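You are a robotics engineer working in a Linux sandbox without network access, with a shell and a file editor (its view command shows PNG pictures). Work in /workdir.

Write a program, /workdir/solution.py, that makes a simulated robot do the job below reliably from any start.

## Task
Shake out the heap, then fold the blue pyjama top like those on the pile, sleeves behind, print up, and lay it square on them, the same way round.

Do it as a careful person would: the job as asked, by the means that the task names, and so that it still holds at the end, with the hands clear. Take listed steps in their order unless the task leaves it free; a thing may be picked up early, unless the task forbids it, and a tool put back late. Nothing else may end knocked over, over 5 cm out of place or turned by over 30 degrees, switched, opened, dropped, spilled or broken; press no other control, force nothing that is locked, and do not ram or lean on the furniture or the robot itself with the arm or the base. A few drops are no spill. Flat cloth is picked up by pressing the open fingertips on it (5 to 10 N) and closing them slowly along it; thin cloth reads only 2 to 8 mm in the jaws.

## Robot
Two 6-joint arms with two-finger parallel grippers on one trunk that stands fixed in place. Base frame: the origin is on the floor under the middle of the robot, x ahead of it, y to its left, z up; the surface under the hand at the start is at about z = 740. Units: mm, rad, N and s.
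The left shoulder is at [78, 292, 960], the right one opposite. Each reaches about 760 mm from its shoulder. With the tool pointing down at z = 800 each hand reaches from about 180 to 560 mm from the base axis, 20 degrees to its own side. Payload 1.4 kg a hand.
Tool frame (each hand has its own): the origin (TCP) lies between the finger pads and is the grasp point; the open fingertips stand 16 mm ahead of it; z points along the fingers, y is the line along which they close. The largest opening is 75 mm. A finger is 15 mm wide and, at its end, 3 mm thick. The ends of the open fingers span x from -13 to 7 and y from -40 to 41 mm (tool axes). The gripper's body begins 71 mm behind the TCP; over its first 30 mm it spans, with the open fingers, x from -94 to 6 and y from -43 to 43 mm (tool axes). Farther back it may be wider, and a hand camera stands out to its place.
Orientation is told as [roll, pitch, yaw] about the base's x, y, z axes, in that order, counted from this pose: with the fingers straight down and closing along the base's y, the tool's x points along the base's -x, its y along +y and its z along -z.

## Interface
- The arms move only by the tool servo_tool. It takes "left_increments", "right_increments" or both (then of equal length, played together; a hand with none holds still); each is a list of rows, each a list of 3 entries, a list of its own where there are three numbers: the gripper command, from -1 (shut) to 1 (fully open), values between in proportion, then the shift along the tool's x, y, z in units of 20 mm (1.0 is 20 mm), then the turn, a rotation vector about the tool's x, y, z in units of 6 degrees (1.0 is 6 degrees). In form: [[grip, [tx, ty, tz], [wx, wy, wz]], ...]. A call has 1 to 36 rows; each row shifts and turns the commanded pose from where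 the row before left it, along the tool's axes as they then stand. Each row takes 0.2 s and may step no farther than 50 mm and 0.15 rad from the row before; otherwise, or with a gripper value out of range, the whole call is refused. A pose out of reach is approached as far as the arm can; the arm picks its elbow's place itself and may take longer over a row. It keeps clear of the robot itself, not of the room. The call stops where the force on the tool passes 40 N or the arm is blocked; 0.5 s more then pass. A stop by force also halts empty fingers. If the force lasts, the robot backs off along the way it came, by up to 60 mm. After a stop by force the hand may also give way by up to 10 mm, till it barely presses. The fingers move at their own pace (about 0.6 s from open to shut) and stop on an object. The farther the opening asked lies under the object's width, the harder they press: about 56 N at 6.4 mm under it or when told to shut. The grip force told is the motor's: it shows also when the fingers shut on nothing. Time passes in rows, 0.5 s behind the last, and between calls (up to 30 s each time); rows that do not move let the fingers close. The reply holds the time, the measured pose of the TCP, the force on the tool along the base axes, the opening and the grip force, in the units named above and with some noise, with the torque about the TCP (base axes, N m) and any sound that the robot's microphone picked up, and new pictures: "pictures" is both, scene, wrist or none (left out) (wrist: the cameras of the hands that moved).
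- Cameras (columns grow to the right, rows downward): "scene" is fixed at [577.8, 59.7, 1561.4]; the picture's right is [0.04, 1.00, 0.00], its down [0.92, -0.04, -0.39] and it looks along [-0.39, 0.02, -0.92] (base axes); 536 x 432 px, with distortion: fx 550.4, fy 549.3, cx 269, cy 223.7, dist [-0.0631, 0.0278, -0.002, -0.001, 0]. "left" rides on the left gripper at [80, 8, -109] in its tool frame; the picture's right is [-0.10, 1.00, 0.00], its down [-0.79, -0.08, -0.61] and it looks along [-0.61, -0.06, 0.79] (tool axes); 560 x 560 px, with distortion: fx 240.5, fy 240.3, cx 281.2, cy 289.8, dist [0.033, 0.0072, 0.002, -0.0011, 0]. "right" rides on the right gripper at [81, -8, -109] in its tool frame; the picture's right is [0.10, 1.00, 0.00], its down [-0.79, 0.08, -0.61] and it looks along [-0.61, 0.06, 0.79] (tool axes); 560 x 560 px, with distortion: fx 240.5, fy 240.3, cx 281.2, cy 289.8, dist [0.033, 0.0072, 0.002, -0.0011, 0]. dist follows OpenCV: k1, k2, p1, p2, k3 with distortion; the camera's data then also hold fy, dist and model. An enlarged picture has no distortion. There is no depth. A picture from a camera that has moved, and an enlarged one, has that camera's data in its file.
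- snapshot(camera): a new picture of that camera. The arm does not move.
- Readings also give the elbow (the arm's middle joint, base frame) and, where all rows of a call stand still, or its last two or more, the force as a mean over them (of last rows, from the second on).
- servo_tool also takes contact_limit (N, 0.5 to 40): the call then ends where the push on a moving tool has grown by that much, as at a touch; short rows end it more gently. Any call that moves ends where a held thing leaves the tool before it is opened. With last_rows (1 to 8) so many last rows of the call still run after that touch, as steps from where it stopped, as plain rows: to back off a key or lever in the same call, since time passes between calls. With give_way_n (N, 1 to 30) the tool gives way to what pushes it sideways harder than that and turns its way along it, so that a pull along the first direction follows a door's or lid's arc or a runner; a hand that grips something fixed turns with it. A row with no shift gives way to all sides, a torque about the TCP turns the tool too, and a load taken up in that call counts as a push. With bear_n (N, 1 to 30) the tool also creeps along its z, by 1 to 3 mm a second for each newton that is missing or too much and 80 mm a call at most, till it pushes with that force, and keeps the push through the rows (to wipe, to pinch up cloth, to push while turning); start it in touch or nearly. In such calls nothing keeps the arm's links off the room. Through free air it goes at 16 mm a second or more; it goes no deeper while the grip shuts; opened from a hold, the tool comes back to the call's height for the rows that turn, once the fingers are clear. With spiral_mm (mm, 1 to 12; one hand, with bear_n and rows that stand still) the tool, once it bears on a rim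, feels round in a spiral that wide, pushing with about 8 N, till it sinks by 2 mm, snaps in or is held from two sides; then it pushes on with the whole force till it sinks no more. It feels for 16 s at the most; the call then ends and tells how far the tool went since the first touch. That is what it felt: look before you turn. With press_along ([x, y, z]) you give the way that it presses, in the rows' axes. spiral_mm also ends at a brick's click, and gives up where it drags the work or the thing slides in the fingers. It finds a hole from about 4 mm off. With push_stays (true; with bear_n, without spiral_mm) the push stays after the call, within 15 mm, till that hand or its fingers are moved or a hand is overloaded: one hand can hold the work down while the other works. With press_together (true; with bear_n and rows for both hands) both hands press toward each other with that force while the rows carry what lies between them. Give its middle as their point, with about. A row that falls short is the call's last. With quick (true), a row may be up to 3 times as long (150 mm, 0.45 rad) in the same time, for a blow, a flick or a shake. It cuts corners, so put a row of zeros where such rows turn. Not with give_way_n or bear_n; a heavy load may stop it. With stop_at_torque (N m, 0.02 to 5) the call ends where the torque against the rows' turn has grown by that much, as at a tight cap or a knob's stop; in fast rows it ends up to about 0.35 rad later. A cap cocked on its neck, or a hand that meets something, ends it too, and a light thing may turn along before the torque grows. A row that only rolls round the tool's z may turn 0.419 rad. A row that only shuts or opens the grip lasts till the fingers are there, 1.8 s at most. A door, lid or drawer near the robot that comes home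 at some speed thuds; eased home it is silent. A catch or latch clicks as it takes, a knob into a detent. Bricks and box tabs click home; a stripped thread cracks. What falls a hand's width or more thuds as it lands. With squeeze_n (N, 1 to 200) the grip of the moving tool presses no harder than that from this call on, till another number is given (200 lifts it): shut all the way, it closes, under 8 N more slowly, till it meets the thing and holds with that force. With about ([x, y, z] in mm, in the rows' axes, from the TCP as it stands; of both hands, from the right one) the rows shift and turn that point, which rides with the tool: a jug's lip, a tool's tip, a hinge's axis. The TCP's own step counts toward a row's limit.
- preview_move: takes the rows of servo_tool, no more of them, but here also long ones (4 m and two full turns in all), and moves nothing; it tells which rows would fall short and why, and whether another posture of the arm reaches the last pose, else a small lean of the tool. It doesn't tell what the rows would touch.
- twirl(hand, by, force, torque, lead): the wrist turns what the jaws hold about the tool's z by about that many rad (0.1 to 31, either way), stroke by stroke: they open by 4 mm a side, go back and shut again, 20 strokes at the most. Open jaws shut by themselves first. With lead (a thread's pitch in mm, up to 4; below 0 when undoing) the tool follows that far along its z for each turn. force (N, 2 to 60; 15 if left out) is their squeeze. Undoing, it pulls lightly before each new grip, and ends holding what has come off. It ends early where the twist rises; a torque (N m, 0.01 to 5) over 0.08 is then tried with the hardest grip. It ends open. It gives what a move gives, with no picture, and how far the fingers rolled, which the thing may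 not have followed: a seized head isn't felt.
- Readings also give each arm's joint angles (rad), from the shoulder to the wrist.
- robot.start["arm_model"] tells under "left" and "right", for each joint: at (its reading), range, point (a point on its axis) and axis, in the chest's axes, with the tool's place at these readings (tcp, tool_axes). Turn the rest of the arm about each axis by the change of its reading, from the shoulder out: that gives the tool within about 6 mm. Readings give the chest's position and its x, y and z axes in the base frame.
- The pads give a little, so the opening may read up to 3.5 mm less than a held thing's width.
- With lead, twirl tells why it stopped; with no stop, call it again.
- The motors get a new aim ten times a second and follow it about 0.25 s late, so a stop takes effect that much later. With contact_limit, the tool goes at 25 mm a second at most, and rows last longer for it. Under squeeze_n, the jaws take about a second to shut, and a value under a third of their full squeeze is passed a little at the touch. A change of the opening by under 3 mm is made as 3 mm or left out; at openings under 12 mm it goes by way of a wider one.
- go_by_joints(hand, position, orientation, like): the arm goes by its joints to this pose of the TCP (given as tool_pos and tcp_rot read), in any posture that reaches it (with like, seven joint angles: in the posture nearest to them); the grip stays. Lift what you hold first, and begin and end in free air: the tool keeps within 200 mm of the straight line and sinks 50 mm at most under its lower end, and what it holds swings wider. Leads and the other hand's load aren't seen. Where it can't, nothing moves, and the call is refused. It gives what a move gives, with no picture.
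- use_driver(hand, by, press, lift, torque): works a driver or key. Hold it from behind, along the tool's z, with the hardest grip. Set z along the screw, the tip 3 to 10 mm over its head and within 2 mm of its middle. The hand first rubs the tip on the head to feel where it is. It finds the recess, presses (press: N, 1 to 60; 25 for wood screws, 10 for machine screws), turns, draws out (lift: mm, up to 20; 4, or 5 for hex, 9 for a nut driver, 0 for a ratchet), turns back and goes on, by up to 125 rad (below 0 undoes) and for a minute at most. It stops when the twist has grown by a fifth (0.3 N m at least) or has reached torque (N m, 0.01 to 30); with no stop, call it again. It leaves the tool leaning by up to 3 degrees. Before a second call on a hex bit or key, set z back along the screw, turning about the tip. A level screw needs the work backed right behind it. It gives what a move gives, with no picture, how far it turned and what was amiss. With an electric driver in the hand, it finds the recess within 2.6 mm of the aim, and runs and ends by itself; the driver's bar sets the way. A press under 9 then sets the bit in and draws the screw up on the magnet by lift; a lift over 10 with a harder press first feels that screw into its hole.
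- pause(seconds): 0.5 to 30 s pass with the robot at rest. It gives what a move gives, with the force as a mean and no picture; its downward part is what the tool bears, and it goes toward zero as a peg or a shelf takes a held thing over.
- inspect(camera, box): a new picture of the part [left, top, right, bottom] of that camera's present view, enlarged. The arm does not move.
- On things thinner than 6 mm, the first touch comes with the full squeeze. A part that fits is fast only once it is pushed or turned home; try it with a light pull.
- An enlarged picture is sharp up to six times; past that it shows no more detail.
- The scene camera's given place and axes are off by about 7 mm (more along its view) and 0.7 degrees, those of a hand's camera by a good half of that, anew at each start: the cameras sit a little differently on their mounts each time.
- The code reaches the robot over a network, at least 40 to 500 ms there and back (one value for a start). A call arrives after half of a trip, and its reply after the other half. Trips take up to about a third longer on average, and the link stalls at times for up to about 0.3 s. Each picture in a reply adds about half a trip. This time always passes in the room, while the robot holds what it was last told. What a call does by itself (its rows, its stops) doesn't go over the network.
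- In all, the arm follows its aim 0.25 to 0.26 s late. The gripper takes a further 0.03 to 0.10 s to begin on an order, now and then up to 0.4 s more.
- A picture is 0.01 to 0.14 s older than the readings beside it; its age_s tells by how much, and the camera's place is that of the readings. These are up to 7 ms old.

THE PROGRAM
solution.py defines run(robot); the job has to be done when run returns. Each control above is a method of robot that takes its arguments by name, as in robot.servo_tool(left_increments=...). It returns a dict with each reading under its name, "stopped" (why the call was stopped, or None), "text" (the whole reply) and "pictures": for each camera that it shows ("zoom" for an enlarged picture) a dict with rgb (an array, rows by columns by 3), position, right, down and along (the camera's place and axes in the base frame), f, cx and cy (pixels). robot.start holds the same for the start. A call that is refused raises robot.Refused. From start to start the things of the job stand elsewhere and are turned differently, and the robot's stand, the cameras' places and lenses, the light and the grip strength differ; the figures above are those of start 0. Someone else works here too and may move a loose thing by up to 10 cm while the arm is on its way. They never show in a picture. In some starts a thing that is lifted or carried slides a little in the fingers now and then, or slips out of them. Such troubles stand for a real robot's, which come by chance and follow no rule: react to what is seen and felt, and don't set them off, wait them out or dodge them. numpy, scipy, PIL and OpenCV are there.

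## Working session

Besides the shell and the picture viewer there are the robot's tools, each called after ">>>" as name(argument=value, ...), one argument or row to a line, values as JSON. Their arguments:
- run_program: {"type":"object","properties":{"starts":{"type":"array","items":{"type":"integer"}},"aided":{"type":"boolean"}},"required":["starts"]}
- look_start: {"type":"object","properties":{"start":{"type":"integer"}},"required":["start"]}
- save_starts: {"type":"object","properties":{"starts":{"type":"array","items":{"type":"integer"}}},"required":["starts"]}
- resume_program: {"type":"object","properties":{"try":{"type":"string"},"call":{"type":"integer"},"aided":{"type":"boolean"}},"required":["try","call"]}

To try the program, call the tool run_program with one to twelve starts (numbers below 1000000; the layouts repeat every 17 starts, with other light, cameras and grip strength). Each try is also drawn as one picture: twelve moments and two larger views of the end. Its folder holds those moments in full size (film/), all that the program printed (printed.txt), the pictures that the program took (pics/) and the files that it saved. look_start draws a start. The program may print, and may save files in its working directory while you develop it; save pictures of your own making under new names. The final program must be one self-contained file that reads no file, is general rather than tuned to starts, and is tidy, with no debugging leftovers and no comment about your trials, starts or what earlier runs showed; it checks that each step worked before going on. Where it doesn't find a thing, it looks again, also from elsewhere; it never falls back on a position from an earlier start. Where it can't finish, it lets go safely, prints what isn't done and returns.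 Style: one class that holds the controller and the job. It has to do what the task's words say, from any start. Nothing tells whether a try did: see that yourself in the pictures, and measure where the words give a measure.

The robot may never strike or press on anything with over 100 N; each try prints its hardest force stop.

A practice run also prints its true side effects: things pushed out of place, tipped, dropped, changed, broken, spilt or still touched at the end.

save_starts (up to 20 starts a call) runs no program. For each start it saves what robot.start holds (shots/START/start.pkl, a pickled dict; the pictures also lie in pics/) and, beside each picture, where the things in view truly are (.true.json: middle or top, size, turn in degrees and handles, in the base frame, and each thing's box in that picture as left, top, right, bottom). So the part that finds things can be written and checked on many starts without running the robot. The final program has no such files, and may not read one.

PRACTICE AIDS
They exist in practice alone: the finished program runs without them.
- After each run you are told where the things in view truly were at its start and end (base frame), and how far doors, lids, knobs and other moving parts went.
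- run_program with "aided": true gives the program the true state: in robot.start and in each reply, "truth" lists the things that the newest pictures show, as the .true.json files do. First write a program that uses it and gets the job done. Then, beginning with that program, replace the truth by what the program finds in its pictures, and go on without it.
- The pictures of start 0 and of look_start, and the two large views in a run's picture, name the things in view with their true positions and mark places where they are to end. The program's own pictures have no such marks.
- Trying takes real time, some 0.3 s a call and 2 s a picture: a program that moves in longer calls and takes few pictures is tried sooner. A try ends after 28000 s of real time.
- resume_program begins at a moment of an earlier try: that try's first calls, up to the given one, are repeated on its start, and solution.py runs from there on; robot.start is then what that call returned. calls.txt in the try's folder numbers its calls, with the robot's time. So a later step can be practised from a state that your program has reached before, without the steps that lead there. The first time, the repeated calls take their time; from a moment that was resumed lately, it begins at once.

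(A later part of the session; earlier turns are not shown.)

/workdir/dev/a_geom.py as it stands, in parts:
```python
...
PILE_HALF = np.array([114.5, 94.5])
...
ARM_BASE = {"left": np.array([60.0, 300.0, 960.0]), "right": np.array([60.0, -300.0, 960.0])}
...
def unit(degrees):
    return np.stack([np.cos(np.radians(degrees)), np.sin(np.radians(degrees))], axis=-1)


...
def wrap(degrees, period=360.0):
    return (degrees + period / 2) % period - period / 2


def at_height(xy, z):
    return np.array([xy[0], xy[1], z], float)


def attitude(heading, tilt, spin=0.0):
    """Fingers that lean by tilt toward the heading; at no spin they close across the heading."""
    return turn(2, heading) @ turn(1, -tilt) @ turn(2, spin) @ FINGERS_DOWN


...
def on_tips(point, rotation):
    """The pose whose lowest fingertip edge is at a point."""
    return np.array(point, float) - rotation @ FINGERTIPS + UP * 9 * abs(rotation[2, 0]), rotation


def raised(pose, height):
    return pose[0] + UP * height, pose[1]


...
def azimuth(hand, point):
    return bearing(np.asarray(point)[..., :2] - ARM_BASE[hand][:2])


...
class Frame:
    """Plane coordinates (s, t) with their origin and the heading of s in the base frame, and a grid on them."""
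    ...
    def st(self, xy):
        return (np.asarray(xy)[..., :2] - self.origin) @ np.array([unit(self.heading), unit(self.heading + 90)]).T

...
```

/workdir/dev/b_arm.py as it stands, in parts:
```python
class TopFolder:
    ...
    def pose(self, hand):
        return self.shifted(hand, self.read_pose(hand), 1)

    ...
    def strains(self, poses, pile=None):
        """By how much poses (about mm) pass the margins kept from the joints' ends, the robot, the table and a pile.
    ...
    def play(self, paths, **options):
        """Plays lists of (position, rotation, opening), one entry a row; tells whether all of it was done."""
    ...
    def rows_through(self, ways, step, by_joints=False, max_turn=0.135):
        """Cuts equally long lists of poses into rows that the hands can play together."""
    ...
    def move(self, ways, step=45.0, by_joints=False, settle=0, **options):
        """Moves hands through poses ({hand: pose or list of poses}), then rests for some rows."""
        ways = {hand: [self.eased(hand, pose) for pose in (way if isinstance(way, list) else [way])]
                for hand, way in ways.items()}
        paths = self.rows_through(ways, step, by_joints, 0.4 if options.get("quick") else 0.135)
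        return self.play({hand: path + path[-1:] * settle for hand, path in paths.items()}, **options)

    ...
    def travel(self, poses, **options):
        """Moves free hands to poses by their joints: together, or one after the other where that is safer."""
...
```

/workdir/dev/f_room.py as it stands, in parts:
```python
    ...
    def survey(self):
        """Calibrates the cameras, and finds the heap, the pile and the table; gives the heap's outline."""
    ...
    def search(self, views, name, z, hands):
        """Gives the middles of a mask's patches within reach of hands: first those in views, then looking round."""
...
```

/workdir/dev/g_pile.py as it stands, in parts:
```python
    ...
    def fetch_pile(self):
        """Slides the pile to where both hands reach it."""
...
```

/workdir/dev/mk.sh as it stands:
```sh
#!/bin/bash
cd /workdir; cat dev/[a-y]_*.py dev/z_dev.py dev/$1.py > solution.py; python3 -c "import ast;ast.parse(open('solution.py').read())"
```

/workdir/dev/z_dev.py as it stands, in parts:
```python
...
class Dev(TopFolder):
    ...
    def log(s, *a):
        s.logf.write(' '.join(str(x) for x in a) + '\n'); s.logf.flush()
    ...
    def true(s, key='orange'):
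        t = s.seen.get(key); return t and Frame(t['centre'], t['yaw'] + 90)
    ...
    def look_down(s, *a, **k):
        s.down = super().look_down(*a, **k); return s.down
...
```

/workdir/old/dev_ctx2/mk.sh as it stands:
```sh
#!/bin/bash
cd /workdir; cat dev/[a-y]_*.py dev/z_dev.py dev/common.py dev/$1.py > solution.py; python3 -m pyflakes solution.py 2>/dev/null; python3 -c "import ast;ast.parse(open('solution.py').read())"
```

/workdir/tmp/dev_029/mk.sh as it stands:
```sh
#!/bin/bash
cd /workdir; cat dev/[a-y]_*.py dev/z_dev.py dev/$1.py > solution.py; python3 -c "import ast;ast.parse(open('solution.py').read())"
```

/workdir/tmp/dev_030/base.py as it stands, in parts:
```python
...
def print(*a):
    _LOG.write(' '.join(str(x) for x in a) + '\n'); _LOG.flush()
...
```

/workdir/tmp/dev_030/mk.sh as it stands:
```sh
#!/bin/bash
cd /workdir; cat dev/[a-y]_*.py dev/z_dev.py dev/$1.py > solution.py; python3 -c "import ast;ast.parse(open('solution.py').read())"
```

View /workdir/tmp/a.png

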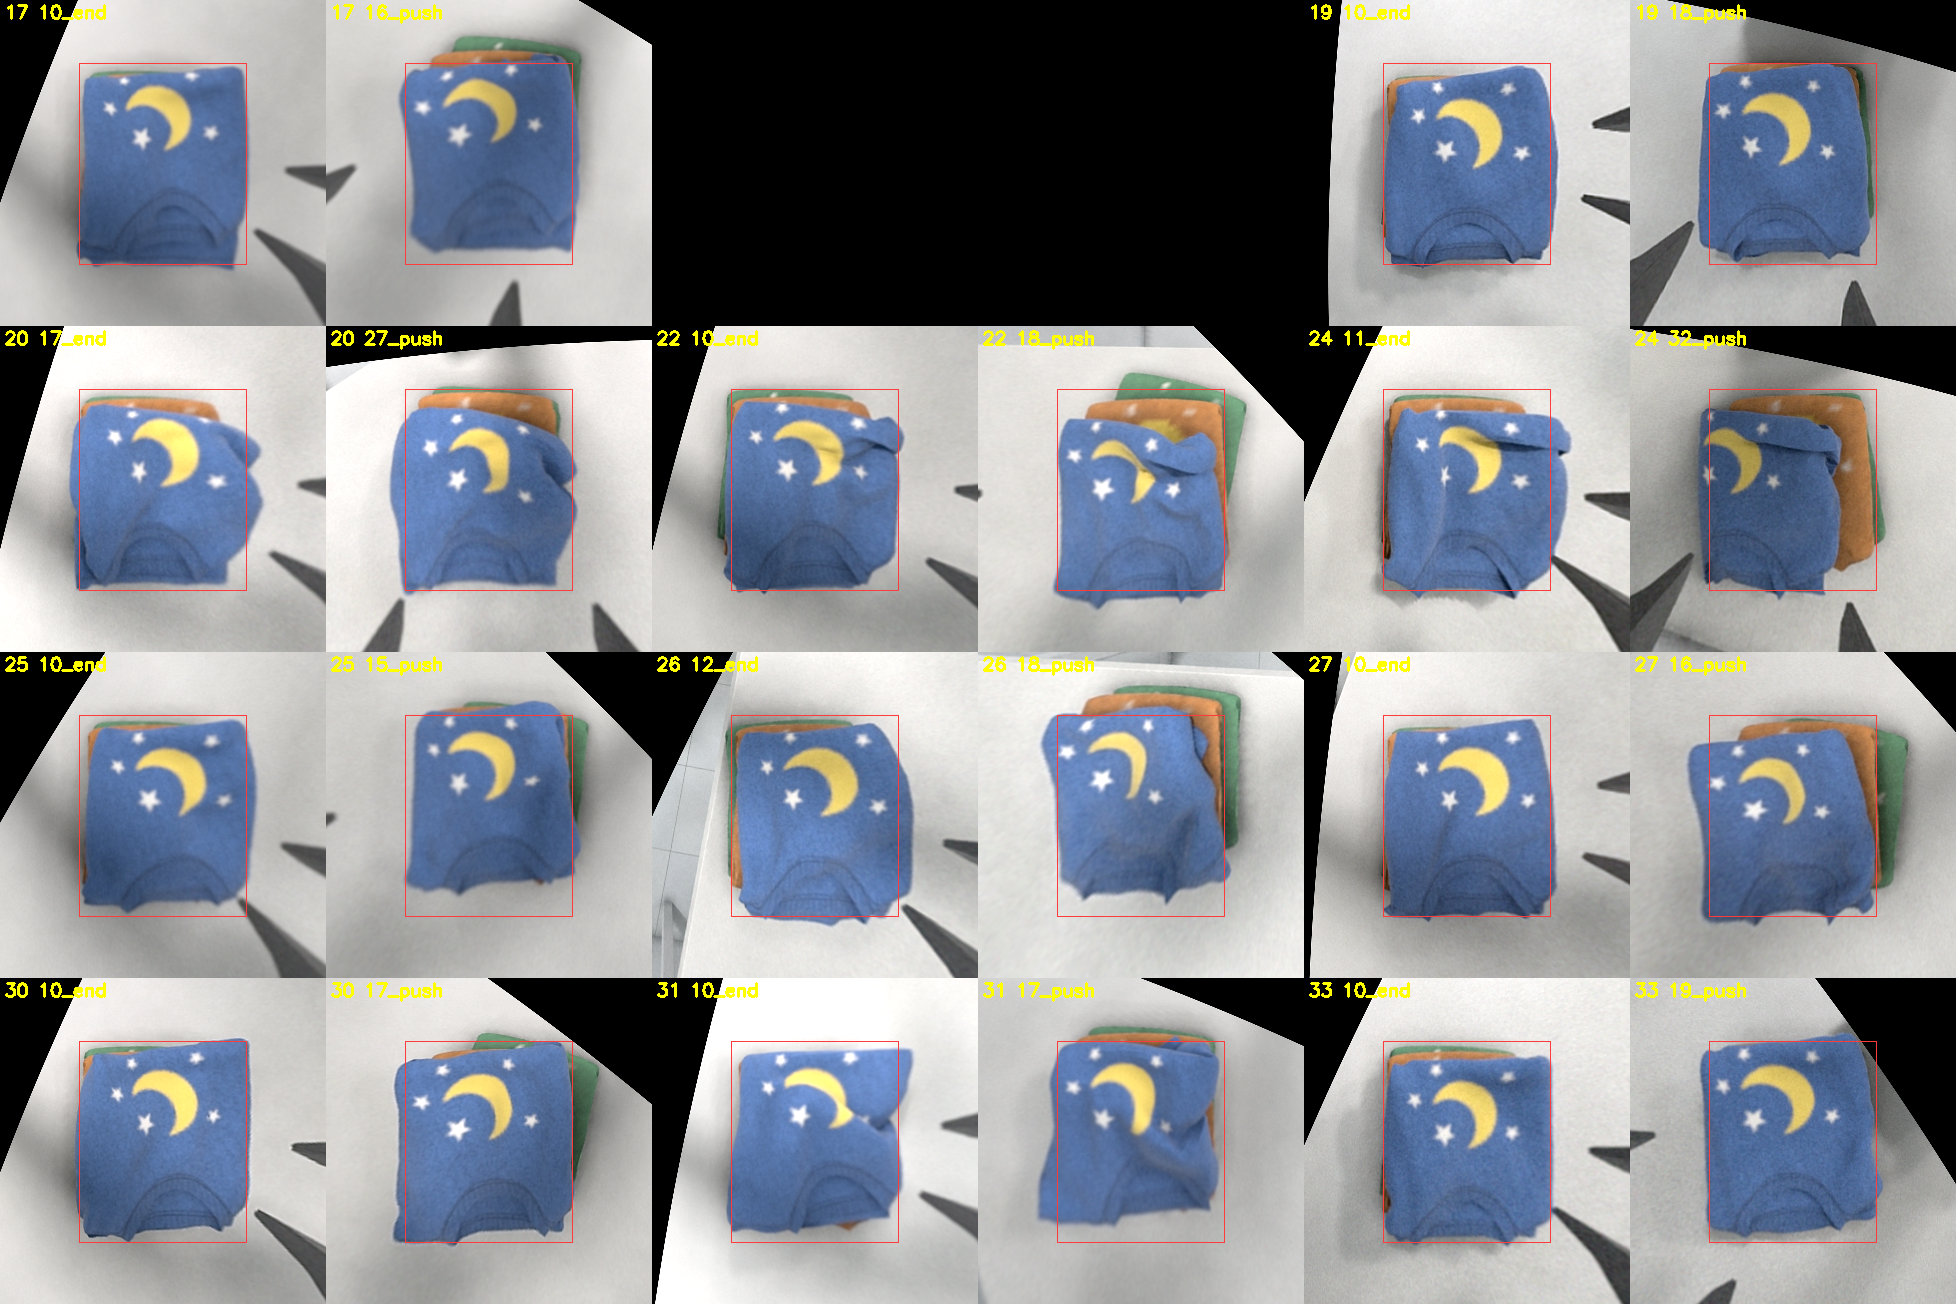

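```bash
cd /workdir && for s in 17 22 24 26 27; do echo "== $s"; grep -E 'SCORE|score corners|^PILE|push to|heights|pile at' runs/032_start$s/log.txt | sed -n '/SCORE/,$p' | cut -c1-170 | sed 's/own.*//' | head -40; done
```

```text
== 17
SCORE corners [[112, -93], [120, 88], [-107, 86], [-99, -90]] neck [87.  6.] top 822.0 
PILE right true [ 492. -236.] -53.0 seen [-7.  -5.6] -2 green [-4.6  2.2] -3.0
score corners [[112, -93], [120, 88], [-107, 86], [-99, -90]] neck [87.  6.] top 822.0 
pile at [ 476.6 -229.5] -53 off [-44.6 282.4] -49
push to right [ 552.8 -274.2] -23
heights [0, 0, -1, 3, 6, 8, 8, 8]
PILE right true [ 571. -278.] -29.0 seen [-11.4  -5.7] -1 green [-12.2   3.5] -6.0
score corners [[119, -89], [123, 89], [-105, 85], [-93, -90]] neck [91.  9.] top 822.0 
pile at [ 550.4 -276.3] -28 off [ 32.7 241.6] -24
push to right [ 541.  -160.9] 10
heights [3, 2, 1, -1, -4, -1, -1, 0, 0]
PILE right true [ 565. -164.] 15.0 seen [-14.2   8.9] 1 green [-6.2  7.9] -6.0
score corners [[-94, -87], [120, -87], [122, 93], [-105, 87]] neck [90. 12.] top 822.0 
pile at [ 542.8 -164. ] 18 off [ 16.1 353. ] 23
push to right [ 559.3 -251.9] 18
heights [0, 2, 3, 3, -5, -3, -1]
PILE right true [ 581. -252.] 14.0 seen [-17.2   5.5] 1 green [-5.6 10.7] -6.0
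score corners [[-94, -88], [119, -88], [121, 92], [-105, 87]] neck [90. 11.] top 822.0 
pile at [ 556.7 -255.6] 17 off [ 37.2 262.8] 21
push to right [ 525.5 -358.3] -4
heights [-2, 9, 2, 3, 3, 0, 6, 7]
PILE right true [ 553. -362.] -5.0 seen [-18.3   2. ] 0 green [-8.1  1.3] -6.0
score corners [[119, -88], [119, 92], [-105, 86], [-94, -88]] neck [90. 11.] top 822.0 
pile at [ 527.4 -360.7] -3 off [ 16.5 155.7] 2
push to right [ 498.6 -517.1] -2
heights [-3, 3, 3, 2, -2, -4, 0, 1, 1, 1]
PILE right true [ 546. -517.] 10.0 seen [-11.8   4.7] 3 green [-3.5  8.7] -7.0
score corners [[-93, -91], [119, -90], [120, 89], [-105, 84]] neck [90.  9.] top 822.0 
pile at [ 527.1 -519. ] 15 off [28.8 -2.1] 20
== 22
SCORE corners [[123, -80], [117, 83], [-79, 80], [-100, -78]] neck [103.   1.] top 843.0 
PILE right true [ 471. -251.] -62.0 seen [ 1.5 12.1] -1 green [-11.9  -9.5] -1.0
score corners [[123, -80], [117, 83], [-79, 80], [-100, -78]] neck [103.   1.] top 843.0 
pile at [ 478.8 -242. ] -61 off [ 68.8 448.4] -52
push to right [ 467.  -213.7] -70
heights [-1, 3, 0, -3, -2, -1]
PILE right true [ 462. -220.] -71.0 seen [ 4.  13.6] -3 green [-0.1 -9.5] 2.0
score corners [[110, -93], [116, 82], [-81, 82], [-105, -76]] neck [100.  -1.] top 842.0 
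pile at [ 473.5 -214.1] -72 off [ 59.4 475.2] -63
push to right [ 458.1 -331. ] -83
heights [0, 2, 2, -1, -4, -2, 1, 0]
PILE right true [ 446. -336.] -85.0 seen [ 3.  12.6] -3 green [ 3.7 -3.3] 3.0
score corners [[112, -92], [117, 83], [-80, 80], [-103, -77]] neck [101.   0.] top 842.0 
pile at [ 457.4 -332.2] -85 off [ 61.3 356. ] -76
push to right [ 473.6 -477. ] -65
heights [-1, -1, 0, 5, 7, 9, 9, 9, 9, 9]
PILE right true [ 454. -488.] -75.0 seen [-0.5 13.2] -1 green [-28.7  -2.7] -1.0
score corners [[119, -93], [126, 80], [-69, 82], [-94, -76]] neck [112.  -1.] top 842.0 
pile at [ 464.1 -478.8] -73 off [ 89.8 212.1] -65
push to right [ 520.8 -423.8] -39
heights [-1, -1, -2, 5, 5, 6, 4, 3]
PILE right true [ 497. -428.] -36.0 seen [ 6.  14.8] 1 green [-28.7 -18.4] -14.0
score corners [[116, -90], [124, 85], [-77, 79], [-94, -72]] neck [111.   5.] top 842.0 
pile at [ 505.2 -417.2] -32 off [121.2 279.2] -24
push to right [ 466.9 -486. ] -16
heights [0, 2, 0, -1, -3, 0, -1]
PILE right true [ 468. -484.] -17.0 seen [7.1 5.5] 2 green [-29.3  -6.9] -16.0
score corners [[119, -90], [124, 83], [-77, 75], [-92, -77]] neck [112.   3.] top 842.0 
pile at [ 470.5 -480.4] -13 off [ 96.4 211.5] -4
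push to right [ 372.7 -589.4] -34
heights [1, 2, -1, -1, 0, -3, -2, 0, 2, 1]
PILE right true [ 367. -588.] -40.0 seen [4.7 6.5] 0 green [-24.5   4.3] -15.0
score corners [[117, -95], [125, 78], [-69, 78], [-93, -81]] neck [111.  -3.] top 841.0 
pile at [ 369.6 -583.1] -38 off [12.1 94.8] -29
push to right [ 347.9 -671.2] -6
heights [-2, 0, -2, 1, 0, 1, 0, 0]
PILE right true [ 350. -675.] 1.0 seen [12.7 -1.4] 1 green [-21.   -0.6] -14.0
score corners [[-91, -84], [131, -83], [124, 78], [-78, 67]] neck [112.  -4.] top 841.0 
pile at [ 357.  -677.6] 5 off [13.7 -0.5] 14
== 24
SCORE corners [[103, -92], [121, 83], [-72, 101], [-93, -77]] neck [112.  -1.] top 834.0 
PILE right true [ 451. -194.] -46.0 seen [ 4.  14.9] -4 green [-2.2  2.1] -3.0
score corners [[103, -92], [121, 83], [-72, 101], [-93, -77]] neck [112.  -1.] top 834.0 
pile at [ 449.9 -188.4] -45 off [314.9 454.1] -34
push to left [ 417.4 -273.1] -14
heights [-1, 2, 3, -5, -2, 7, 8, 8]
PILE right true [ 422. -271.] -17.0 seen [1.6 6.5] 3 green [-3.7  2. ] -3.0
score corners [[-92, -82], [106, -90], [116, 87], [-82, 85]] neck [109.   1.] top 833.0 
pile at [ 414.7 -275.3] -9 off [297.  362.1] 2
push to right [ 334.3 -407.1] -20
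heights [-3, 5, -4, 2, 6, 7, 7, 7, 7, 7]
PILE right true [ 352. -413.] -22.0 seen [ 3.6 -4.3] 1 green [ 1.4 23.2] -4.0
score corners [[-93, -90], [108, -101], [119, 74], [-80, 77]] neck [110. -12.] top 833.0 
pile at [ 341.8 -427. ] -17 off [254.4 199.3] -5
push to right [ 342.9 -484.9] 9
heights [1, 9, 9, 9, 11, 11, 11]
PILE right true [ 361. -476.] -12.0 seen [ 0.1 -5.3] -1 green [-5.3 29.6] -7.0
score corners [[-93, -92], [109, -100], [119, 73], [-79, 77]] neck [111. -12.] top 832.0 
pile at [ 349.5 -491.5] -8 off [274.3 137.5] 3
push to right [ 298.7 -550.9] -22
heights [-1, 7, 9, 10, 10, 10, 10]
PILE right true [ 309. -545.] -28.0 seen [ 5.6 -5.4] 0 green [ 0.9 36.7] -7.0
score corners [[-92, -93], [110, -101], [120, 72], [-79, 76]] neck [111. -13.] top 832.0 
pile at [ 298.5 -559.6] -23 off [237.3  60.9] -12
push to right [ 332.  -452.3] -3
heights [-1, 1, -3, 0, 0, 0, 1, 0]
PILE right true [ 344. -454.] -11.0 seen [6.  1.3] 1 green [-1.6  2.8] -11.0
score corners [[-91, -88], [112, -93], [119, 81], [-80, 82]] neck [111.  -4.] top 832.0 
pile at [ 340.2 -464.7] -5 off [260.1 162. ] 6
push to right [ 342.3 -488.5] 7
heights [-2, 3, 4, 4, 3, 3]
PILE right true [ 364. -509.] 2.0 seen [ 2.6 -0.7] 1 green [-3.9  4.1] -11.0
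score corners [[-92, -88], [112, -94], [118, 81], [-80, 82]] neck [111.  -5.] top 832.0 
pile at [ 359.3 -522.3] 8 off [289.8 109.1] 19
push to right [ 354.4 -554.1] -10
heights [-1, -1, -1, 4, 7, 7]
PILE right true [ 357. -543.] -18.0 seen [ 3.9 -0.6] 0 green [ 1.7 11.1] -9.0
score corners [[-92, -88], [111, -98], [120, 76], [-77, 82]] neck [111.  -9.] top 832.0 
pile at [ 349.1 -554. ] -14 off [285.8  76. ] -3
push to right [ 379.2 -504.4] -39
== 26
SCORE corners [[117, -73], [123, 89], [-105, 59], [-103, -82]] neck [101.  -7.] top 827.0 
PILE right true [553. -89.] -34.0 seen [ 0.7 -1.6] -1 green [ 0.6 -0.8] 3.0
score corners [[117, -73], [123, 89], [-105, 59], [-103, -82]] neck [101.  -7.] top 827.0 
pile at [541.1 -95.8] -35 off [-23.4 269.1] -84
push to right [ 600.4 -112.6] -13
heights [-2, 1, 1, 1, 3, 4, 4]
PILE right true [ 607. -103.] -13.0 seen [ 0.3 -4.9] 1 green [-7.4 -7.9] 2.0
score corners [[121, -71], [124, 91], [-104, 57], [-99, -83]] neck [103.  -5.] top 827.0 
pile at [ 597.5 -117.2] -12 off [ -1.9 212.7] -60
push to right [576.6 -41. ] 22
heights [-2, 5, -7, 3, 8, 3, 3, 4]
PILE right true [583. -39.] 23.0 seen [-5.1  2.4] 4 green [-4. -7.] 0.0
score corners [[123, -64], [123, 96], [-105, 63], [-99, -77]] neck [103.   1.] top 827.0 
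pile at [576.5 -51.5] 27 off [ 33.2 272.1] -22
push to right [598.5 -75. ] 45
heights [-1, 1, -2, 2, 3, 2]
PILE right true [609. -62.] 41.0 seen [-7.7 -4.4] 5 green [-2.9 -9.4] -2.0
score corners [[-98, -82], [124, -66], [122, 94], [-105, 56]] neck [103.  -1.] top 828.0 
pile at [609.3 -82.6] 46 off [ 31.7 226.8] -3
push to right [ 690.1 -217.9] 40
heights [0, -1, -4, -4, 4, 5, 7, 8, 10, 9]
PILE right true [ 670. -213.] 21.0 seen [-9.6 -7.8] 3 green [-1.5 15.6] -2.0
score corners [[123, -67], [101, 102], [-111, 48], [-100, -88]] neck [99. -3.] top 828.0 
pile at [ 662.3 -236.3] 24 off [-47.9  85.1] -24
push to right [ 747.7 -291.5] 49
heights [-6, 5, 4, 7, 7, 8, 10, 10]
PILE right true [ 767. -271.] 47.0 seen [-15.3  -7.2] 9 green [ 2.5 10.5] -2.0
score corners [[-100, -89], [123, -69], [104, 98], [-110, 48]] neck [99. -5.] top 828.0 
pile at [ 767.  -298.7] 56 off [-25.  -34.6] 7
== 27
SCORE corners [[116, -89], [108, 93], [-111, 61], [-98, -86]] neck [106.   5.] top 821.0 
PILE right true [ 460. -250.] -70.0 seen [ 0.2 14.6] 2 green [-0.5  4.4] -2.0
score corners [[116, -89], [108, 93], [-111, 61], [-98, -86]] neck [106.   5.] top 821.0 
pile at [ 464.7 -242.3] -70 off [ 53.6 411.2] -88
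push to right [ 518.4 -377.7] -49
heights [-1, 0, -1, 3, 3, 2, 1, -2, -1, -2]
PILE right true [ 522. -371.] -47.0 seen [-0.3  8.3] 3 green [-5.8  2.6] -2.0
score corners [[116, -89], [109, 92], [-105, 63], [-98, -84]] neck [106.   5.] top 821.0 
pile at [ 518.5 -366. ] -46 off [ 65.2 276.8] -65
push to right [ 539.6 -314.8] -21
heights [1, 2, 0, 5, 7, 9, 9]
PILE right true [ 542. -330.] -25.0 seen [3.5 8.3] 1 green [-2.7  1. ] -6.0
score corners [[116, -85], [109, 96], [-106, 66], [-98, -81]] neck [107.   8.] top 820.0 
pile at [ 540.2 -328.1] -26 off [ 97.8 305.9] -44
push to right [ 542.3 -448.4] 12
heights [-1, 5, 4, -1, -8, 1, 5, 5, -1, -2]
PILE right true [ 548. -430.] 25.0 seen [ 6.8 -5.7] 3 green [ 2.8 -3.5] -5.0
score corners [[-96, -88], [118, -85], [105, 97], [-108, 59]] neck [107.   9.] top 820.0 
pile at [ 554.6 -441.6] 26 off [ 75.4 193.7] 8
push to right [ 534.4 -575.3] -2
heights [0, 3, 2, 1, 2, 4, 5, 6, 7, 7]
PILE right true [ 504. -562.] -16.0 seen [6.3 3.9] 1 green [8.9 8.8] -2.0
score corners [[117, -88], [100, 90], [-111, 54], [-98, -93]] neck [103.   6.] top 820.0 
pile at [ 503.3 -565.4] -17 off [-12.6  92.6] -35
push to right [ 523.1 -650.3] 15
heights [0, -1, 2, 5, 9, 10, 9, 9]
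PILE right true [ 527. -644.] 16.0 seen [ 10.2 -13.6] 5 green [13.5 25.3] -9.0
score corners [[-95, -100], [119, -91], [100, 87], [-111, 47]] neck [104.   1.] top 820.0 
pile at [ 537.4 -663.2] 19 off [-11.4 -11. ] 0
```

```bash
cd /workdir && awk '/push to right \[ 334.3/,/push to right \[ 332/' runs/032_start24/log.txt | cut -c1-150; awk '/push to right \[ 473.6/,/push to right \[ 466.9/' runs/032_start22/log.txt | cut -c1-150
```

```text
push to right [ 334.3 -407.1] -20
t 257.6 real 972  | r [ 481 -146  857] e[-1  0  4] F[-10  -6  -1] g0.0
t 259.4 real 973  | r [ 479 -146  766] e[-1  1  6] F[3 1 1] g0.0
t 260.5 real 974  | r [ 478 -166  767] e[3 2 6] F[-10  -4   2] g0.0
t 261.5 real 980  | r [ 477 -185  772] e[-2  5 -8] F[ 6  4 -2] g0.0
t 262.5 real 989  | r [ 463 -212  775] e[ 0  6 -5] F[1 1 1] g0.0
t 263.5 real 1001  | r [ 448 -236  774] e[5 9 0] F[6 4 0] g0.0
t 264.5 real 1014  | r [ 433 -261  772] e[ 9 11  3] F[2 4 5] g0.0
t 265.6 real 1025  | r [ 416 -286  769] e[13 12  6] F[6 5 5] g0.0
t 266.6 real 1035  | r [ 400 -311  766] e[19 13  9] F[3 3 4] g0.0
t 267.6 real 1045  | r [ 384 -336  764] e[25 14 11] F[5 5 5] g0.0
t 268.4 real 1051  | r [ 384 -337  764] e[23 13 11] F[6 6 6] g0.0
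heights [-3, 5, -4, 2, 6, 7, 7, 7, 7, 7]
t 270.0 real 1059  | r [ 412 -301  874] e[-1 -2 -7] F[-1  0 -3] g0.0
t 272.4 real 1062  | r [ 344 -411 1005] e[ 2  0 -5] F[-1  1 -2] g74.9
pile score 0.88 509
PILE right true [ 352. -413.] -22.0 seen [ 3.6 -4.3] 1 green [ 1.4 23.2] -4.0
score corners [[-93, -90], [108, -101], [119, 74], [-80, 77]] neck [110. -12.] top 833.0 own [[100, -6], [101, -70], [20, 21], [-5, 4]]
pile at [ 341.8 -427. ] -17 off [254.4 199.3] -5
push to right [ 342.9 -484.9] 9
t 275.5 real 1065  | r [ 312 -272  855] e[2 0 5] F[2 0 2] g0.0
t 277.4 real 1069  | r [ 310 -273  768] e[3 1 6] F[1 0 5] g0.0
t 278.4 real 1079  | r [ 308 -295  761] e[ 5 14 14] F[ 3  7 12] g0.0
t 279.4 real 1087  | r [ 311 -318  764] e[ 4 15 10] F[ 2  9 17] g0.0
t 280.6 real 1098  | r [ 295 -349  760] e[20 17 14] F[ 4 10 15] g0.0
t 282.0 real 1111 ['stopped in row 3 (right hand): the force on the tool passed its limit at 40 N (the readings are from after the stop); the commande
heights [1, 9, 9, 9, 11, 11, 11]
t 283.4 real 1119  | r [ 311 -335  876] e[-2 -1 -8] F[ 0  0 -4] g0.0
t 286.1 real 1122  | r [ 329 -476 1015] e[ 1 -1  0] F[-2  2 -2] g74.5
pile score 0.8 510
PILE right true [ 361. -476.] -12.0 seen [ 0.1 -5.3] -1 green [-5.3 29.6] -7.0
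score corners [[-93, -92], [109, -100], [119, 73], [-79, 77]] neck [111. -12.] top 832.0 own [[100, -6], [102, -71], [20, 20], [-4, 4]]
pile at [ 349.5 -491.5] -8 off [274.3 137.5] 3
push to right [ 298.7 -550.9] -22
t 289.4 real 1126  | r [ 446 -361  855] e[-5  0  4] F[-4  0  0] g0.0
t 291.3 real 1128  | r [ 443 -361  766] e[3 0 7] F[2 0 2] g0.0
t 292.3 real 1134  | r [ 440 -384  765] e[ 5 11  8] F[5 4 3] g0.0
t 293.3 real 1145  | r [ 436 -407  767] e[ 6 12  7] F[5 3 4] g0.0
t 294.5 real 1158  | r [ 418 -435  764] e[16 11 12] F[7 4 6] g0.0
t 295.7 real 1170  | r [ 399 -463  762] e[22  9 14] F[7 4 6] g0.0
t 296.7 real 1180  | r [ 381 -488  761] e[26  7 14] F[6 2 5] g0.0
t 297.6 real 1185  | r [ 381 -487  761] e[26  6 14] F[6 2 6] g0.0
heights [-1, 7, 9, 10, 10, 10, 10]
t 299.2 real 1189  | r [ 413 -458  875] e[-2  0 -9] F[-1 -1 -2] g0.0
t 301.0 real 1192  | r [ 287 -539 1015] e[ 0 -1 -8] F[ 2 -2  0] g74.9
pile score 0.79 515
PILE right true [ 309. -545.] -28.0 seen [ 5.6 -5.4] 0 green [ 0.9 36.7] -7.0
score corners [[-92, -93], [110, -101], [120, 72], [-79, 76]] neck [111. -13.] top 832.0 own [[100, -8], [102, -73], [21, 18], [-4, 3]]
pile at [ 298.5 -559.6] -23 off [237.3  60.9] -12
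push to right [ 332.  -452.3] -3
push to right [ 473.6 -477. ] -65
t 267.8 real 1045  | r [ 432 -173  856] e[-2  1  6] F[-2  0  0] g0.0
t 269.9 real 1047  | r [ 430 -174  766] e[2 2 6] F[0 0 2] g0.0
t 271.1 real 1048  | r [ 437 -197  760] e[1 4 4] F[0 0 1] g0.0
t 272.3 real 1051  | r [ 447 -214  771] e[-3  3 -6] F[ 8  4 -3] g0.0
t 273.6 real 1060  | r [ 442 -241  771] e[3 8 0] F[6 4 0] g0.0
t 274.8 real 1070  | r [ 434 -269  769] e[ 7 11  4] F[6 5 1] g0.0
t 276.1 real 1081  | r [ 426 -297  766] e[14 14  8] F[7 6 5] g0.0
t 277.3 real 1090  | r [ 417 -324  762] e[20 16 13] F[4 5 2] g0.0
t 278.5 real 1102  | r [ 409 -354  761] e[24 15 14] F[3 5 8] g0.0
t 279.8 real 1113  | r [ 404 -382  761] e[25 15 14] F[4 6 7] g0.0
t 280.8 real 1121  | r [ 404 -383  761] e[24 13 14] F[6 6 8] g0.0
heights [-1, -1, 0, 5, 7, 9, 9, 9, 9, 9]
t 282.6 real 1131  | r [ 422 -347  875] e[-2  0 -9] F[-2 -1 -4] g0.0
t 284.7 real 1134  | r [ 404 -447 1034] e[ 0 -1 -8] F[-3  3 -5] g74.9
pile score 0.8 511
PILE right true [ 454. -488.] -75.0 seen [-0.5 13.2] -1 green [-28.7  -2.7] -1.0
score corners [[119, -93], [126, 80], [-69, 82], [-94, -76]] neck [112.  -1.] top 842.0 own [[115, 22], [117, -48], [32, 29], [-3, -7]]
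pile at [ 464.1 -478.8] -73 off [ 89.8 212.1] -65
push to right [ 520.8 -423.8] -39
t 288.1 real 1138  | r [ 352 -602  856] e[0 0 6] F[-2  3  0] g0.0
t 290.2 real 1140  | r [ 351 -600  766] e[ 2 -3  7] F[0 0 2] g0.0
t 291.4 real 1144  | r [ 369 -586  759] e[ 0 -3  6] F[-1 -1  2] g0.0
t 292.7 real 1154  | r [ 386 -576  760] e[-3 -5  4] F[-6  5  1] g0.0
t 294.1 real 1169  | r [ 418 -568  766] e[-1 -6  4] F[-5  5  1] g0.0
t 295.3 real 1183  | r [ 446 -558  765] e[-3 -6  6] F[-9  6  2] g0.0
t 296.6 real 1196  | r [ 476 -548  763] e[-1 -8  9] F[-2  1  2] g0.0
t 297.8 real 1208  | r [ 505 -538  760] e[ 0 -8 10] F[-9  6  2] g0.0
t 298.9 real 1215  | r [ 505 -537  758] e[ 2 -9 11] F[-3  1  2] g0.0
heights [-1, -1, -2, 5, 5, 6, 4, 3]
t 300.7 real 1224  | r [ 487 -559  869] e[  0   4 -13] F[-1  1 -3] g0.0
t 302.9 real 1227  | r [ 432 -400 1038] e[ 5 -2 -3] F[ 5 -1  2] g74.9
pile score 0.77 460
PILE right true [ 497. -428.] -36.0 seen [ 6.  14.8] 1 green [-28.7 -18.4] -14.0
score corners [[116, -90], [124, 85], [-77, 79], [-94, -72]] neck [111.   5.] top 842.0 own [[115, 29], [117, -41], [33, 34], [-2, -2]]
pile at [ 505.2 -417.2] -32 off [121.2 279.2] -24
push to right [ 466.9 -486. ] -16
```

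View /workdir/runs/032_start22/film.png

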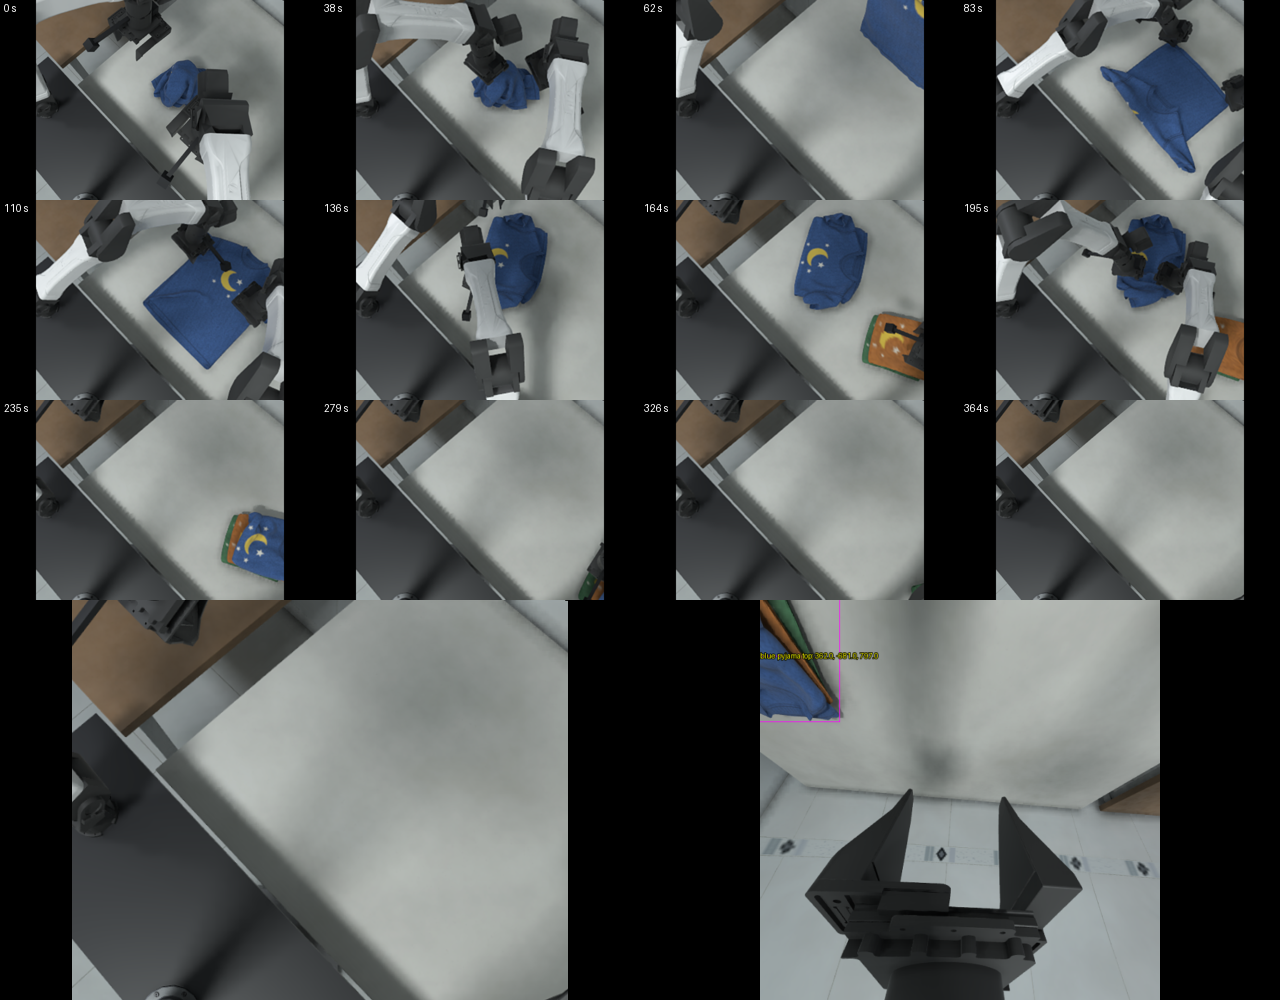

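```bash
cd /workdir && ls runs/032_start22 | head -50; sed -n '100,112p' runs/032_start22/calls.txt | cut -c1-300; grep -h heights runs/032_start*/log.txt | cut -c9- | head -90 | paste - - - | column -t -s$'\t'; sed -n 1,200p dev/exp12.py
```

```text
01_pile.pkl
02_cuffs.pkl
03_flap.pkl
04_flat.pkl
05_hem.pkl
06_pile.pkl
07_pile.pkl
08_pile.pkl
09_hem.pkl
10_end.pkl
11_push.pkl
12_push.pkl
13_push.pkl
14_push.pkl
15_push.pkl
16_push.pkl
17_push.pkl
18_push.pkl
calls.txt
film
film.png
log.txt
pics
printed.txt
solution.py
track.pkl
100 282.6 s servo_tool
101 284.7 s servo_tool
102 288.1 s servo_tool
103 290.2 s servo_tool
104 291.4 s servo_tool
105 292.7 s servo_tool
106 294.1 s servo_tool
107 295.3 s servo_tool
108 296.6 s servo_tool
109 297.8 s servo_tool
110 298.9 s servo_tool
111 300.7 s servo_tool
112 302.9 s servo_tool
class Exp(Dev):
    def play(s, paths, **kw):
        ok = super().play(paths, **kw)
        if 'right' in paths and len(paths['right']) <= 36:
            s.J.append((np.array([joints_for('right', s.shifted('right', p, -1)) for p in paths['right']]), joints_for('right', s.read_pose('right')), np.array(s.reply['right_joint angles']), ok))
            pickle.dump(s.J, open('J.pkl', 'wb'))
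        return ok
    def work(s):
        s.J = []; s.park('left'); rng = np.random.default_rng(s.N); s.opening['right'] = 0.0
        for k in range(9):
            while True:
                r, a, n = rng.uniform(280, 560), rng.uniform(-40, 30), rng.uniform(-180, 180)
                P = [ARM_BASE['right'][:2] + r * unit(a) + d * unit(n) for d in np.arange(0, 161, 32)]
                W = [on_tips(at_height(p, 850), attitude(n, 18, wrap(azimuth('right', p) - n - 90, 180) + 90 if 0 else 90 * np.sign(wrap(a - n)))) for p in P]
                if all(s.strains({'right': w})[0].max() < 2 and s.strains({'right': raised(w, 60)})[0].max() < 2 for w in W): break
            s.travel({'right': raised(W[0], 60)}); s.move({'right': W[0]}, step=25, settle=1)
            for w in W[1:] + W[-1:]: s.move({'right': w}, step=16)
            s.move({'right': raised(W[-1], 60)}, step=25, settle=1)
VAR = {}bash: column: command not found
```

```bash
cd /workdir && cat > tmp/hs.py <<'E'
import sys,glob,re,pickle,numpy as np
run=sys.argv[1]
for d in sorted(glob.glob(f'runs/{run}_start*')):
    L=open(d+'/log.txt').read().split('\n'); prev=None; H=None
    for l in L:
        if l.startswith('heights'): H=l[8:]
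        m=re.search(r'green \[\s*(\S+)\s+(\S+)\s*\] (\S+)',l)
        if m:
            g=np.array([float(x) for x in m.groups()]); g[2]=(g[2]+180)%360-180
            if H and prev is not None: print(d[-2:],'%-48s'%H,'shear',g.round().astype(int),'change %.0f %.0f'%(np.hypot(*(g-prev)[:2]),g[2]-prev[2]))
            prev=g;H=None
E
python3 tmp/hs.py 032
```

```text
17 [0, 0, -1, 3, 6, 8, 8, 8]                        shear [-12   4  -6] change 8 -3
17 [3, 2, 1, -1, -4, -1, -1, 0, 0]                  shear [-6  8 -6] change 7 0
17 [0, 2, 3, 3, -5, -3, -1]                         shear [-6 11 -6] change 3 0
17 [-2, 9, 2, 3, 3, 0, 6, 7]                        shear [-8  1 -6] change 10 0
17 [-3, 3, 3, 2, -2, -4, 0, 1, 1, 1]                shear [-4  9 -7] change 9 -1
19 [0, -3, 1, 3, 5, 5]                              shear [1 2 0] change 8 2
19 [0, 2, -5, 3, 2, 1, 0]                           shear [ 1  4 -1] change 2 -1
19 [-1, 7, 3, 2, -5, -8, 0, 2, 5, 4]                shear [-2  3 -1] change 3 0
19 [0, -3, 1, 2, 2, 1, 2, 1, -1, -1]                shear [-1  6 -1] change 3 0
19 [2, 2, -5, 0, 1, 1, 0, 0, 4, 3]                  shear [ 3  3 -1] change 5 0
19 [0, -3, 1, 4, 7, 8, 9, 10, 10, 10]               shear [6 9 2] change 7 3
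19 [-1, -2, 1, 1, 1, 0, 0]                          shear [ 2 16  2] change 8 0
20 [0, 3, 3, 2, 3, 4, 5, 5, 5, 5]                   shear [11  8 -3] change 17 0
20 [1, 2, -3, 0, 1, 2, 1, 1, 1, 1]                  shear [ 4  3 -3] change 9 0
20 [-1, 1, 1, 3, 4, 4, 4, 4]                        shear [-4  3 -5] change 7 -2
20 [0, 1, -3, 8, 10, 10]                            shear [-3  3 -7] change 1 -2
20 [0, 2, -1, -1, -4, 0, 0]                         shear [ 0 -7 -6] change 11 1
20 [0, 2, 2, -1, -4, -5, -3, 4, 6, 6]               shear [-1  7 -6] change 14 0
20 [-1, 3, -5, 1, 2, 1]                             shear [ 0  5 -5] change 3 1
20 [-1, 3, 1, 1, -3, -4, 0, 0]                      shear [-2  2 -6] change 4 -1
20 [-3, 4, -3, -3, -1]                              shear [-2  3 -7] change 1 -1
22 [-1, 3, 0, -3, -2, -1]                           shear [  0 -10   2] change 12 3
22 [0, 2, 2, -1, -4, -2, 1, 0]                      shear [ 4 -3  3] change 7 1
22 [-1, -1, 0, 5, 7, 9, 9, 9, 9, 9]                 shear [-29  -3  -1] change 32 -4
22 [-1, -1, -2, 5, 5, 6, 4, 3]                      shear [-29 -18 -14] change 16 -13
22 [0, 2, 0, -1, -3, 0, -1]                         shear [-29  -7 -16] change 12 -2
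22 [1, 2, -1, -1, 0, -3, -2, 0, 2, 1]               shear [-24   4 -15] change 12 1
22 [-2, 0, -2, 1, 0, 1, 0, 0]                       shear [-21  -1 -14] change 6 1
24 [-1, 2, 3, -5, -2, 7, 8, 8]                      shear [-4  2 -3] change 2 0
24 [-3, 5, -4, 2, 6, 7, 7, 7, 7, 7]                 shear [ 1 23 -4] change 22 -1
24 [1, 9, 9, 9, 11, 11, 11]                         shear [-5 30 -7] change 9 -3
24 [-1, 7, 9, 10, 10, 10, 10]                       shear [ 1 37 -7] change 9 0
24 [-1, 1, -3, 0, 0, 0, 1, 0]                       shear [ -2   3 -11] change 34 -4
24 [-2, 3, 4, 4, 3, 3]                              shear [ -4   4 -11] change 3 0
24 [-1, -1, -1, 4, 7, 7]                            shear [ 2 11 -9] change 9 2
24 [-1, 1, -2, -1, 0, 1, 1]                         shear [ 0  2 -2] change 9 7
24 [0, 1, -5, 0, 3, 3]                              shear [-3 -5 -2] change 8 0
24 [-1, 1, -3, 0, 0, 1, 0, 0, 1, 0]                 shear [-1  0 -2] change 6 0
24 [-3, 0, -2, 3, 5, 6, 8, 7]                       shear [ 1 10 -2] change 10 0
24 [-2, 1, -3, -1, 0, 0, 0, 0]                      shear [-4 -3 -3] change 14 -1
24 [-2, -1, 1, 3, 3, 3]                             shear [-5 -1 -2] change 3 1
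24 [-2, -2, -1, 4, 7, 8, 8, 8]                      shear [ 3 12  2] change 16 4
24 [-1, 2, -4, 0, 0, 0]                             shear [4 3 5] change 9 3
24 [-4, 2, -2, 0, 0, 0, 0, 0, 1, 0]                 shear [4 1 5] change 3 0
24 [-3, 1, 2, 3, 4, 5, 5, 5, 5, 5]                  shear [ 0 -2  4] change 6 -1
24 [-3, 3, -1, 0, 1, 0]                             shear [ 4 -1  6] change 5 2
24 [-2, 1, -3, -1, 0, 0, 0, 0, 2, 1]                shear [  2 -14   5] change 14 -1
24 [-2, -5, 1, 4, 6, 7, 8, 7]                       shear [2 8 6] change 23 1
25 [-1, -2, 1, 4, 7, 8, 8]                          shear [-2  0 -6] change 5 -4
25 [-2, 2, -3, -1, 0, -1, 0, 4, 5, 4]               shear [ 3  5 -7] change 7 -1
25 [-1, -5, 2, 2, 2, 2, -1, -1]                     shear [ 7 11 -9] change 7 -2
25 [-2, 1, 2, 3, 4, 6, 8, 8]                        shear [ 7 15 -8] change 4 1
26 [-2, 1, 1, 1, 3, 4, 4]                           shear [-7 -8  2] change 11 -1
26 [-2, 5, -7, 3, 8, 3, 3, 4]                       shear [-4 -7  0] change 4 -2
26 [-1, 1, -2, 2, 3, 2]                             shear [-3 -9 -2] change 3 -2
26 [0, -1, -4, -4, 4, 5, 7, 8, 10, 9]               shear [-2 16 -2] change 25 0
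26 [-6, 5, 4, 7, 7, 8, 10, 10]                      shear [ 2 10 -2] change 6 0
27 [-1, 0, -1, 3, 3, 2, 1, -2, -1, -2]              shear [-6  3 -2] change 6 0
27 [1, 2, 0, 5, 7, 9, 9]                            shear [-3  1 -6] change 3 -4
27 [-1, 5, 4, -1, -8, 1, 5, 5, -1, -2]              shear [ 3 -4 -5] change 7 1
27 [0, 3, 2, 1, 2, 4, 5, 6, 7, 7]                   shear [ 9  9 -2] change 14 3
27 [0, -1, 2, 5, 9, 10, 9, 9]                       shear [14 25 -9] change 17 -7
30 [-1, -1, 0, 4, 6, 8, 8, 7]                       shear [-20   2  -8] change 13 -7
30 [-4, 5, -1, -1, -4, -4, -3, 0, 1, 1]             shear [-10 -20 -18] change 24 -10
30 [-1, 0, 3, 0, -2, -1, -1, 0, 1, 1]               shear [-10  -5 -17] change 15 1
30 [0, 1, -3, -2, -3, -3, 2, 0, 2, 2]               shear [ -6   7 -15] change 12 2
30 [-3, 0, -1, 0, 2, 5, 8, 10, 11, 10]              shear [ -4  11 -16] change 5 -1
30 [-2, 1, -5, -5, -5]                              shear [ -4  11 -16] change 1 0
31 [0, 2, 1, 3, 2, 2, 2, -3, -2]                    shear [-4  3 -3] change 2 0
31 [1, 3, 2, 4, 4, 4]                               shear [-4  5 -3] change 2 0
31 [2, 2, -1, 2, 5, 6, -1]                          shear [ 3 -9 -5] change 15 -2
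31 [0, 4, 0, -3, -5, 4, 7, 8, 7]                    shear [ 3 -3 -5] change 6 0
31 [2, 6, 1, 0, -1, 4, 3, -7, -5, -4]               shear [-1  2 -5] change 6 0
31 [1, 2, -1, 0, -4, -5, -5]                        shear [ 2 -1 -5] change 5 0
33 [-4, 4, -3, 1, 3, 3]                             shear [1 3 1] change 8 3
33 [-2, 3, 2, 4, 5, 5, 6, 6]                        shear [6 1 0] change 5 -1
33 [-3, -3, 1, 1, 0, 0, 4, 5, 6, 6]                 shear [-3  2  1] change 9 1
33 [0, 2, -3, -1, 2, 1, 1, 1, 2, 2]                 shear [-2  1  2] change 2 1
33 [-2, 0, 1, 3, 6, 6, 7, 7, 7, 7]                  shear [2 7 1] change 6 -1
33 [0, 0, -2, 1, 1, 1]                              shear [2 6 1] change 1 0
33 [-2, 0, 1, 2, 2, 1, -1, -1, 0, 1]                shear [ 4  8 -1] change 4 -2
33 [0, 1, 0, -2, -1, -1, -1]                        shear [7 6 0] change 4 1
```

```bash
cd /workdir && cat > dev/exp17.py <<'E'
class Exp(Dev):
    def work(s):
        s.survey(); s.pile_at = Frame((440, -370), -10); s.fetch_pile(); rng = np.random.default_rng(s.N)
        kinds = [(k, l, st, lg) for k, l in (('A', 6), ('A', 20), ('B', 2), ('B', 20), ('C', 2), ('C', 20)) for st, lg in ((4, 1), (10, 1), (16, 5), (25, 1))]
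        for k in range(10):
            kind, lean, step, legs = kinds[(s.N * 10 + k * 7) % len(kinds)]
            T, G = s.true(), s.true('green'); az = azimuth('right', G.origin)
            want = az + (90 if az < -12 else -90)
            side = int(np.argmin([abs(wrap(G.heading + 90 * i - want)) for i in range(4)])); n = G.heading + 90 * side
            first = G.origin - (PILE_HALF[side % 2] + 2) * unit(n)
            slant = np.clip(wrap(azimuth('right', first + 70 * unit(n)) + (90 if az < -12 else -90) - n) + np.sign(az + 12) * np.clip((380 - np.linalg.norm(G.origin - ARM_BASE['right'][:2])) / 5, -12, 12), -14, 14)
            s.opening['right'] = 75.0 if kind == 'C' else 0.0
            spin = 90 * np.sign(wrap(az - n)) if kind == 'A' else 180
            R = attitude(n, lean + (15 if kind == 'A' else 0), spin)
            P = [first - 30 * unit(n)] + [first + d * unit(n + slant) for d in np.linspace(0, 140, 6)]
            W = [on_tips(at_height(p, 749), R) for p in P]
            if max(s.strains({'right': w})[0].max() for w in W) > 7: s.log('skip', kind, lean); continue
            s.travel({'right': raised(W[0], 90)}); s.move({'right': raised(W[0], 6)}, step=25, settle=1); lag = -6.0
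            for _ in range(3):
                lag += 0.8 * (s.pose('right')[0][2] - W[0][0][2]); s.move({'right': raised(W[0], -lag)}, settle=1)
            h = [s.pose('right')[0][2] - W[0][0][2]]
            for part in ([W[1:]] if legs == 1 else [[w] for w in W[1:]]):
                s.play(s.rows_through({'right': [raised(w, -lag) for w in part]}, step)); h.append(s.pose('right')[0][2] - part[-1][0][2])
            p, r = s.pose('right'); s.move({'right': [(p - at_height(25 * unit(n), -z), r) for z in (10, 100)]}, step=30)
            s.opening['right'] = 75.0; s.look_down(G.origin + 140 * unit(n)); T2, G2 = s.true(), s.true('green')
            a, b = Frame(G.origin, n).st(T.origin), Frame(G2.origin, n + G2.heading - G.heading).st(T2.origin)
            s.log('EXP', kind, lean, 'step', step, 'legs', legs, 'h', np.round(h).astype(int), 'moved', Frame(G.origin, n).st(G2.origin).round(), G2.heading - G.heading,
                  'orange before', a.round(), T.heading - G.heading, 'after', b.round(), T2.heading - G2.heading)
VAR = {}
E
bash dev/mk.sh exp17
```

```text
(no output)
```

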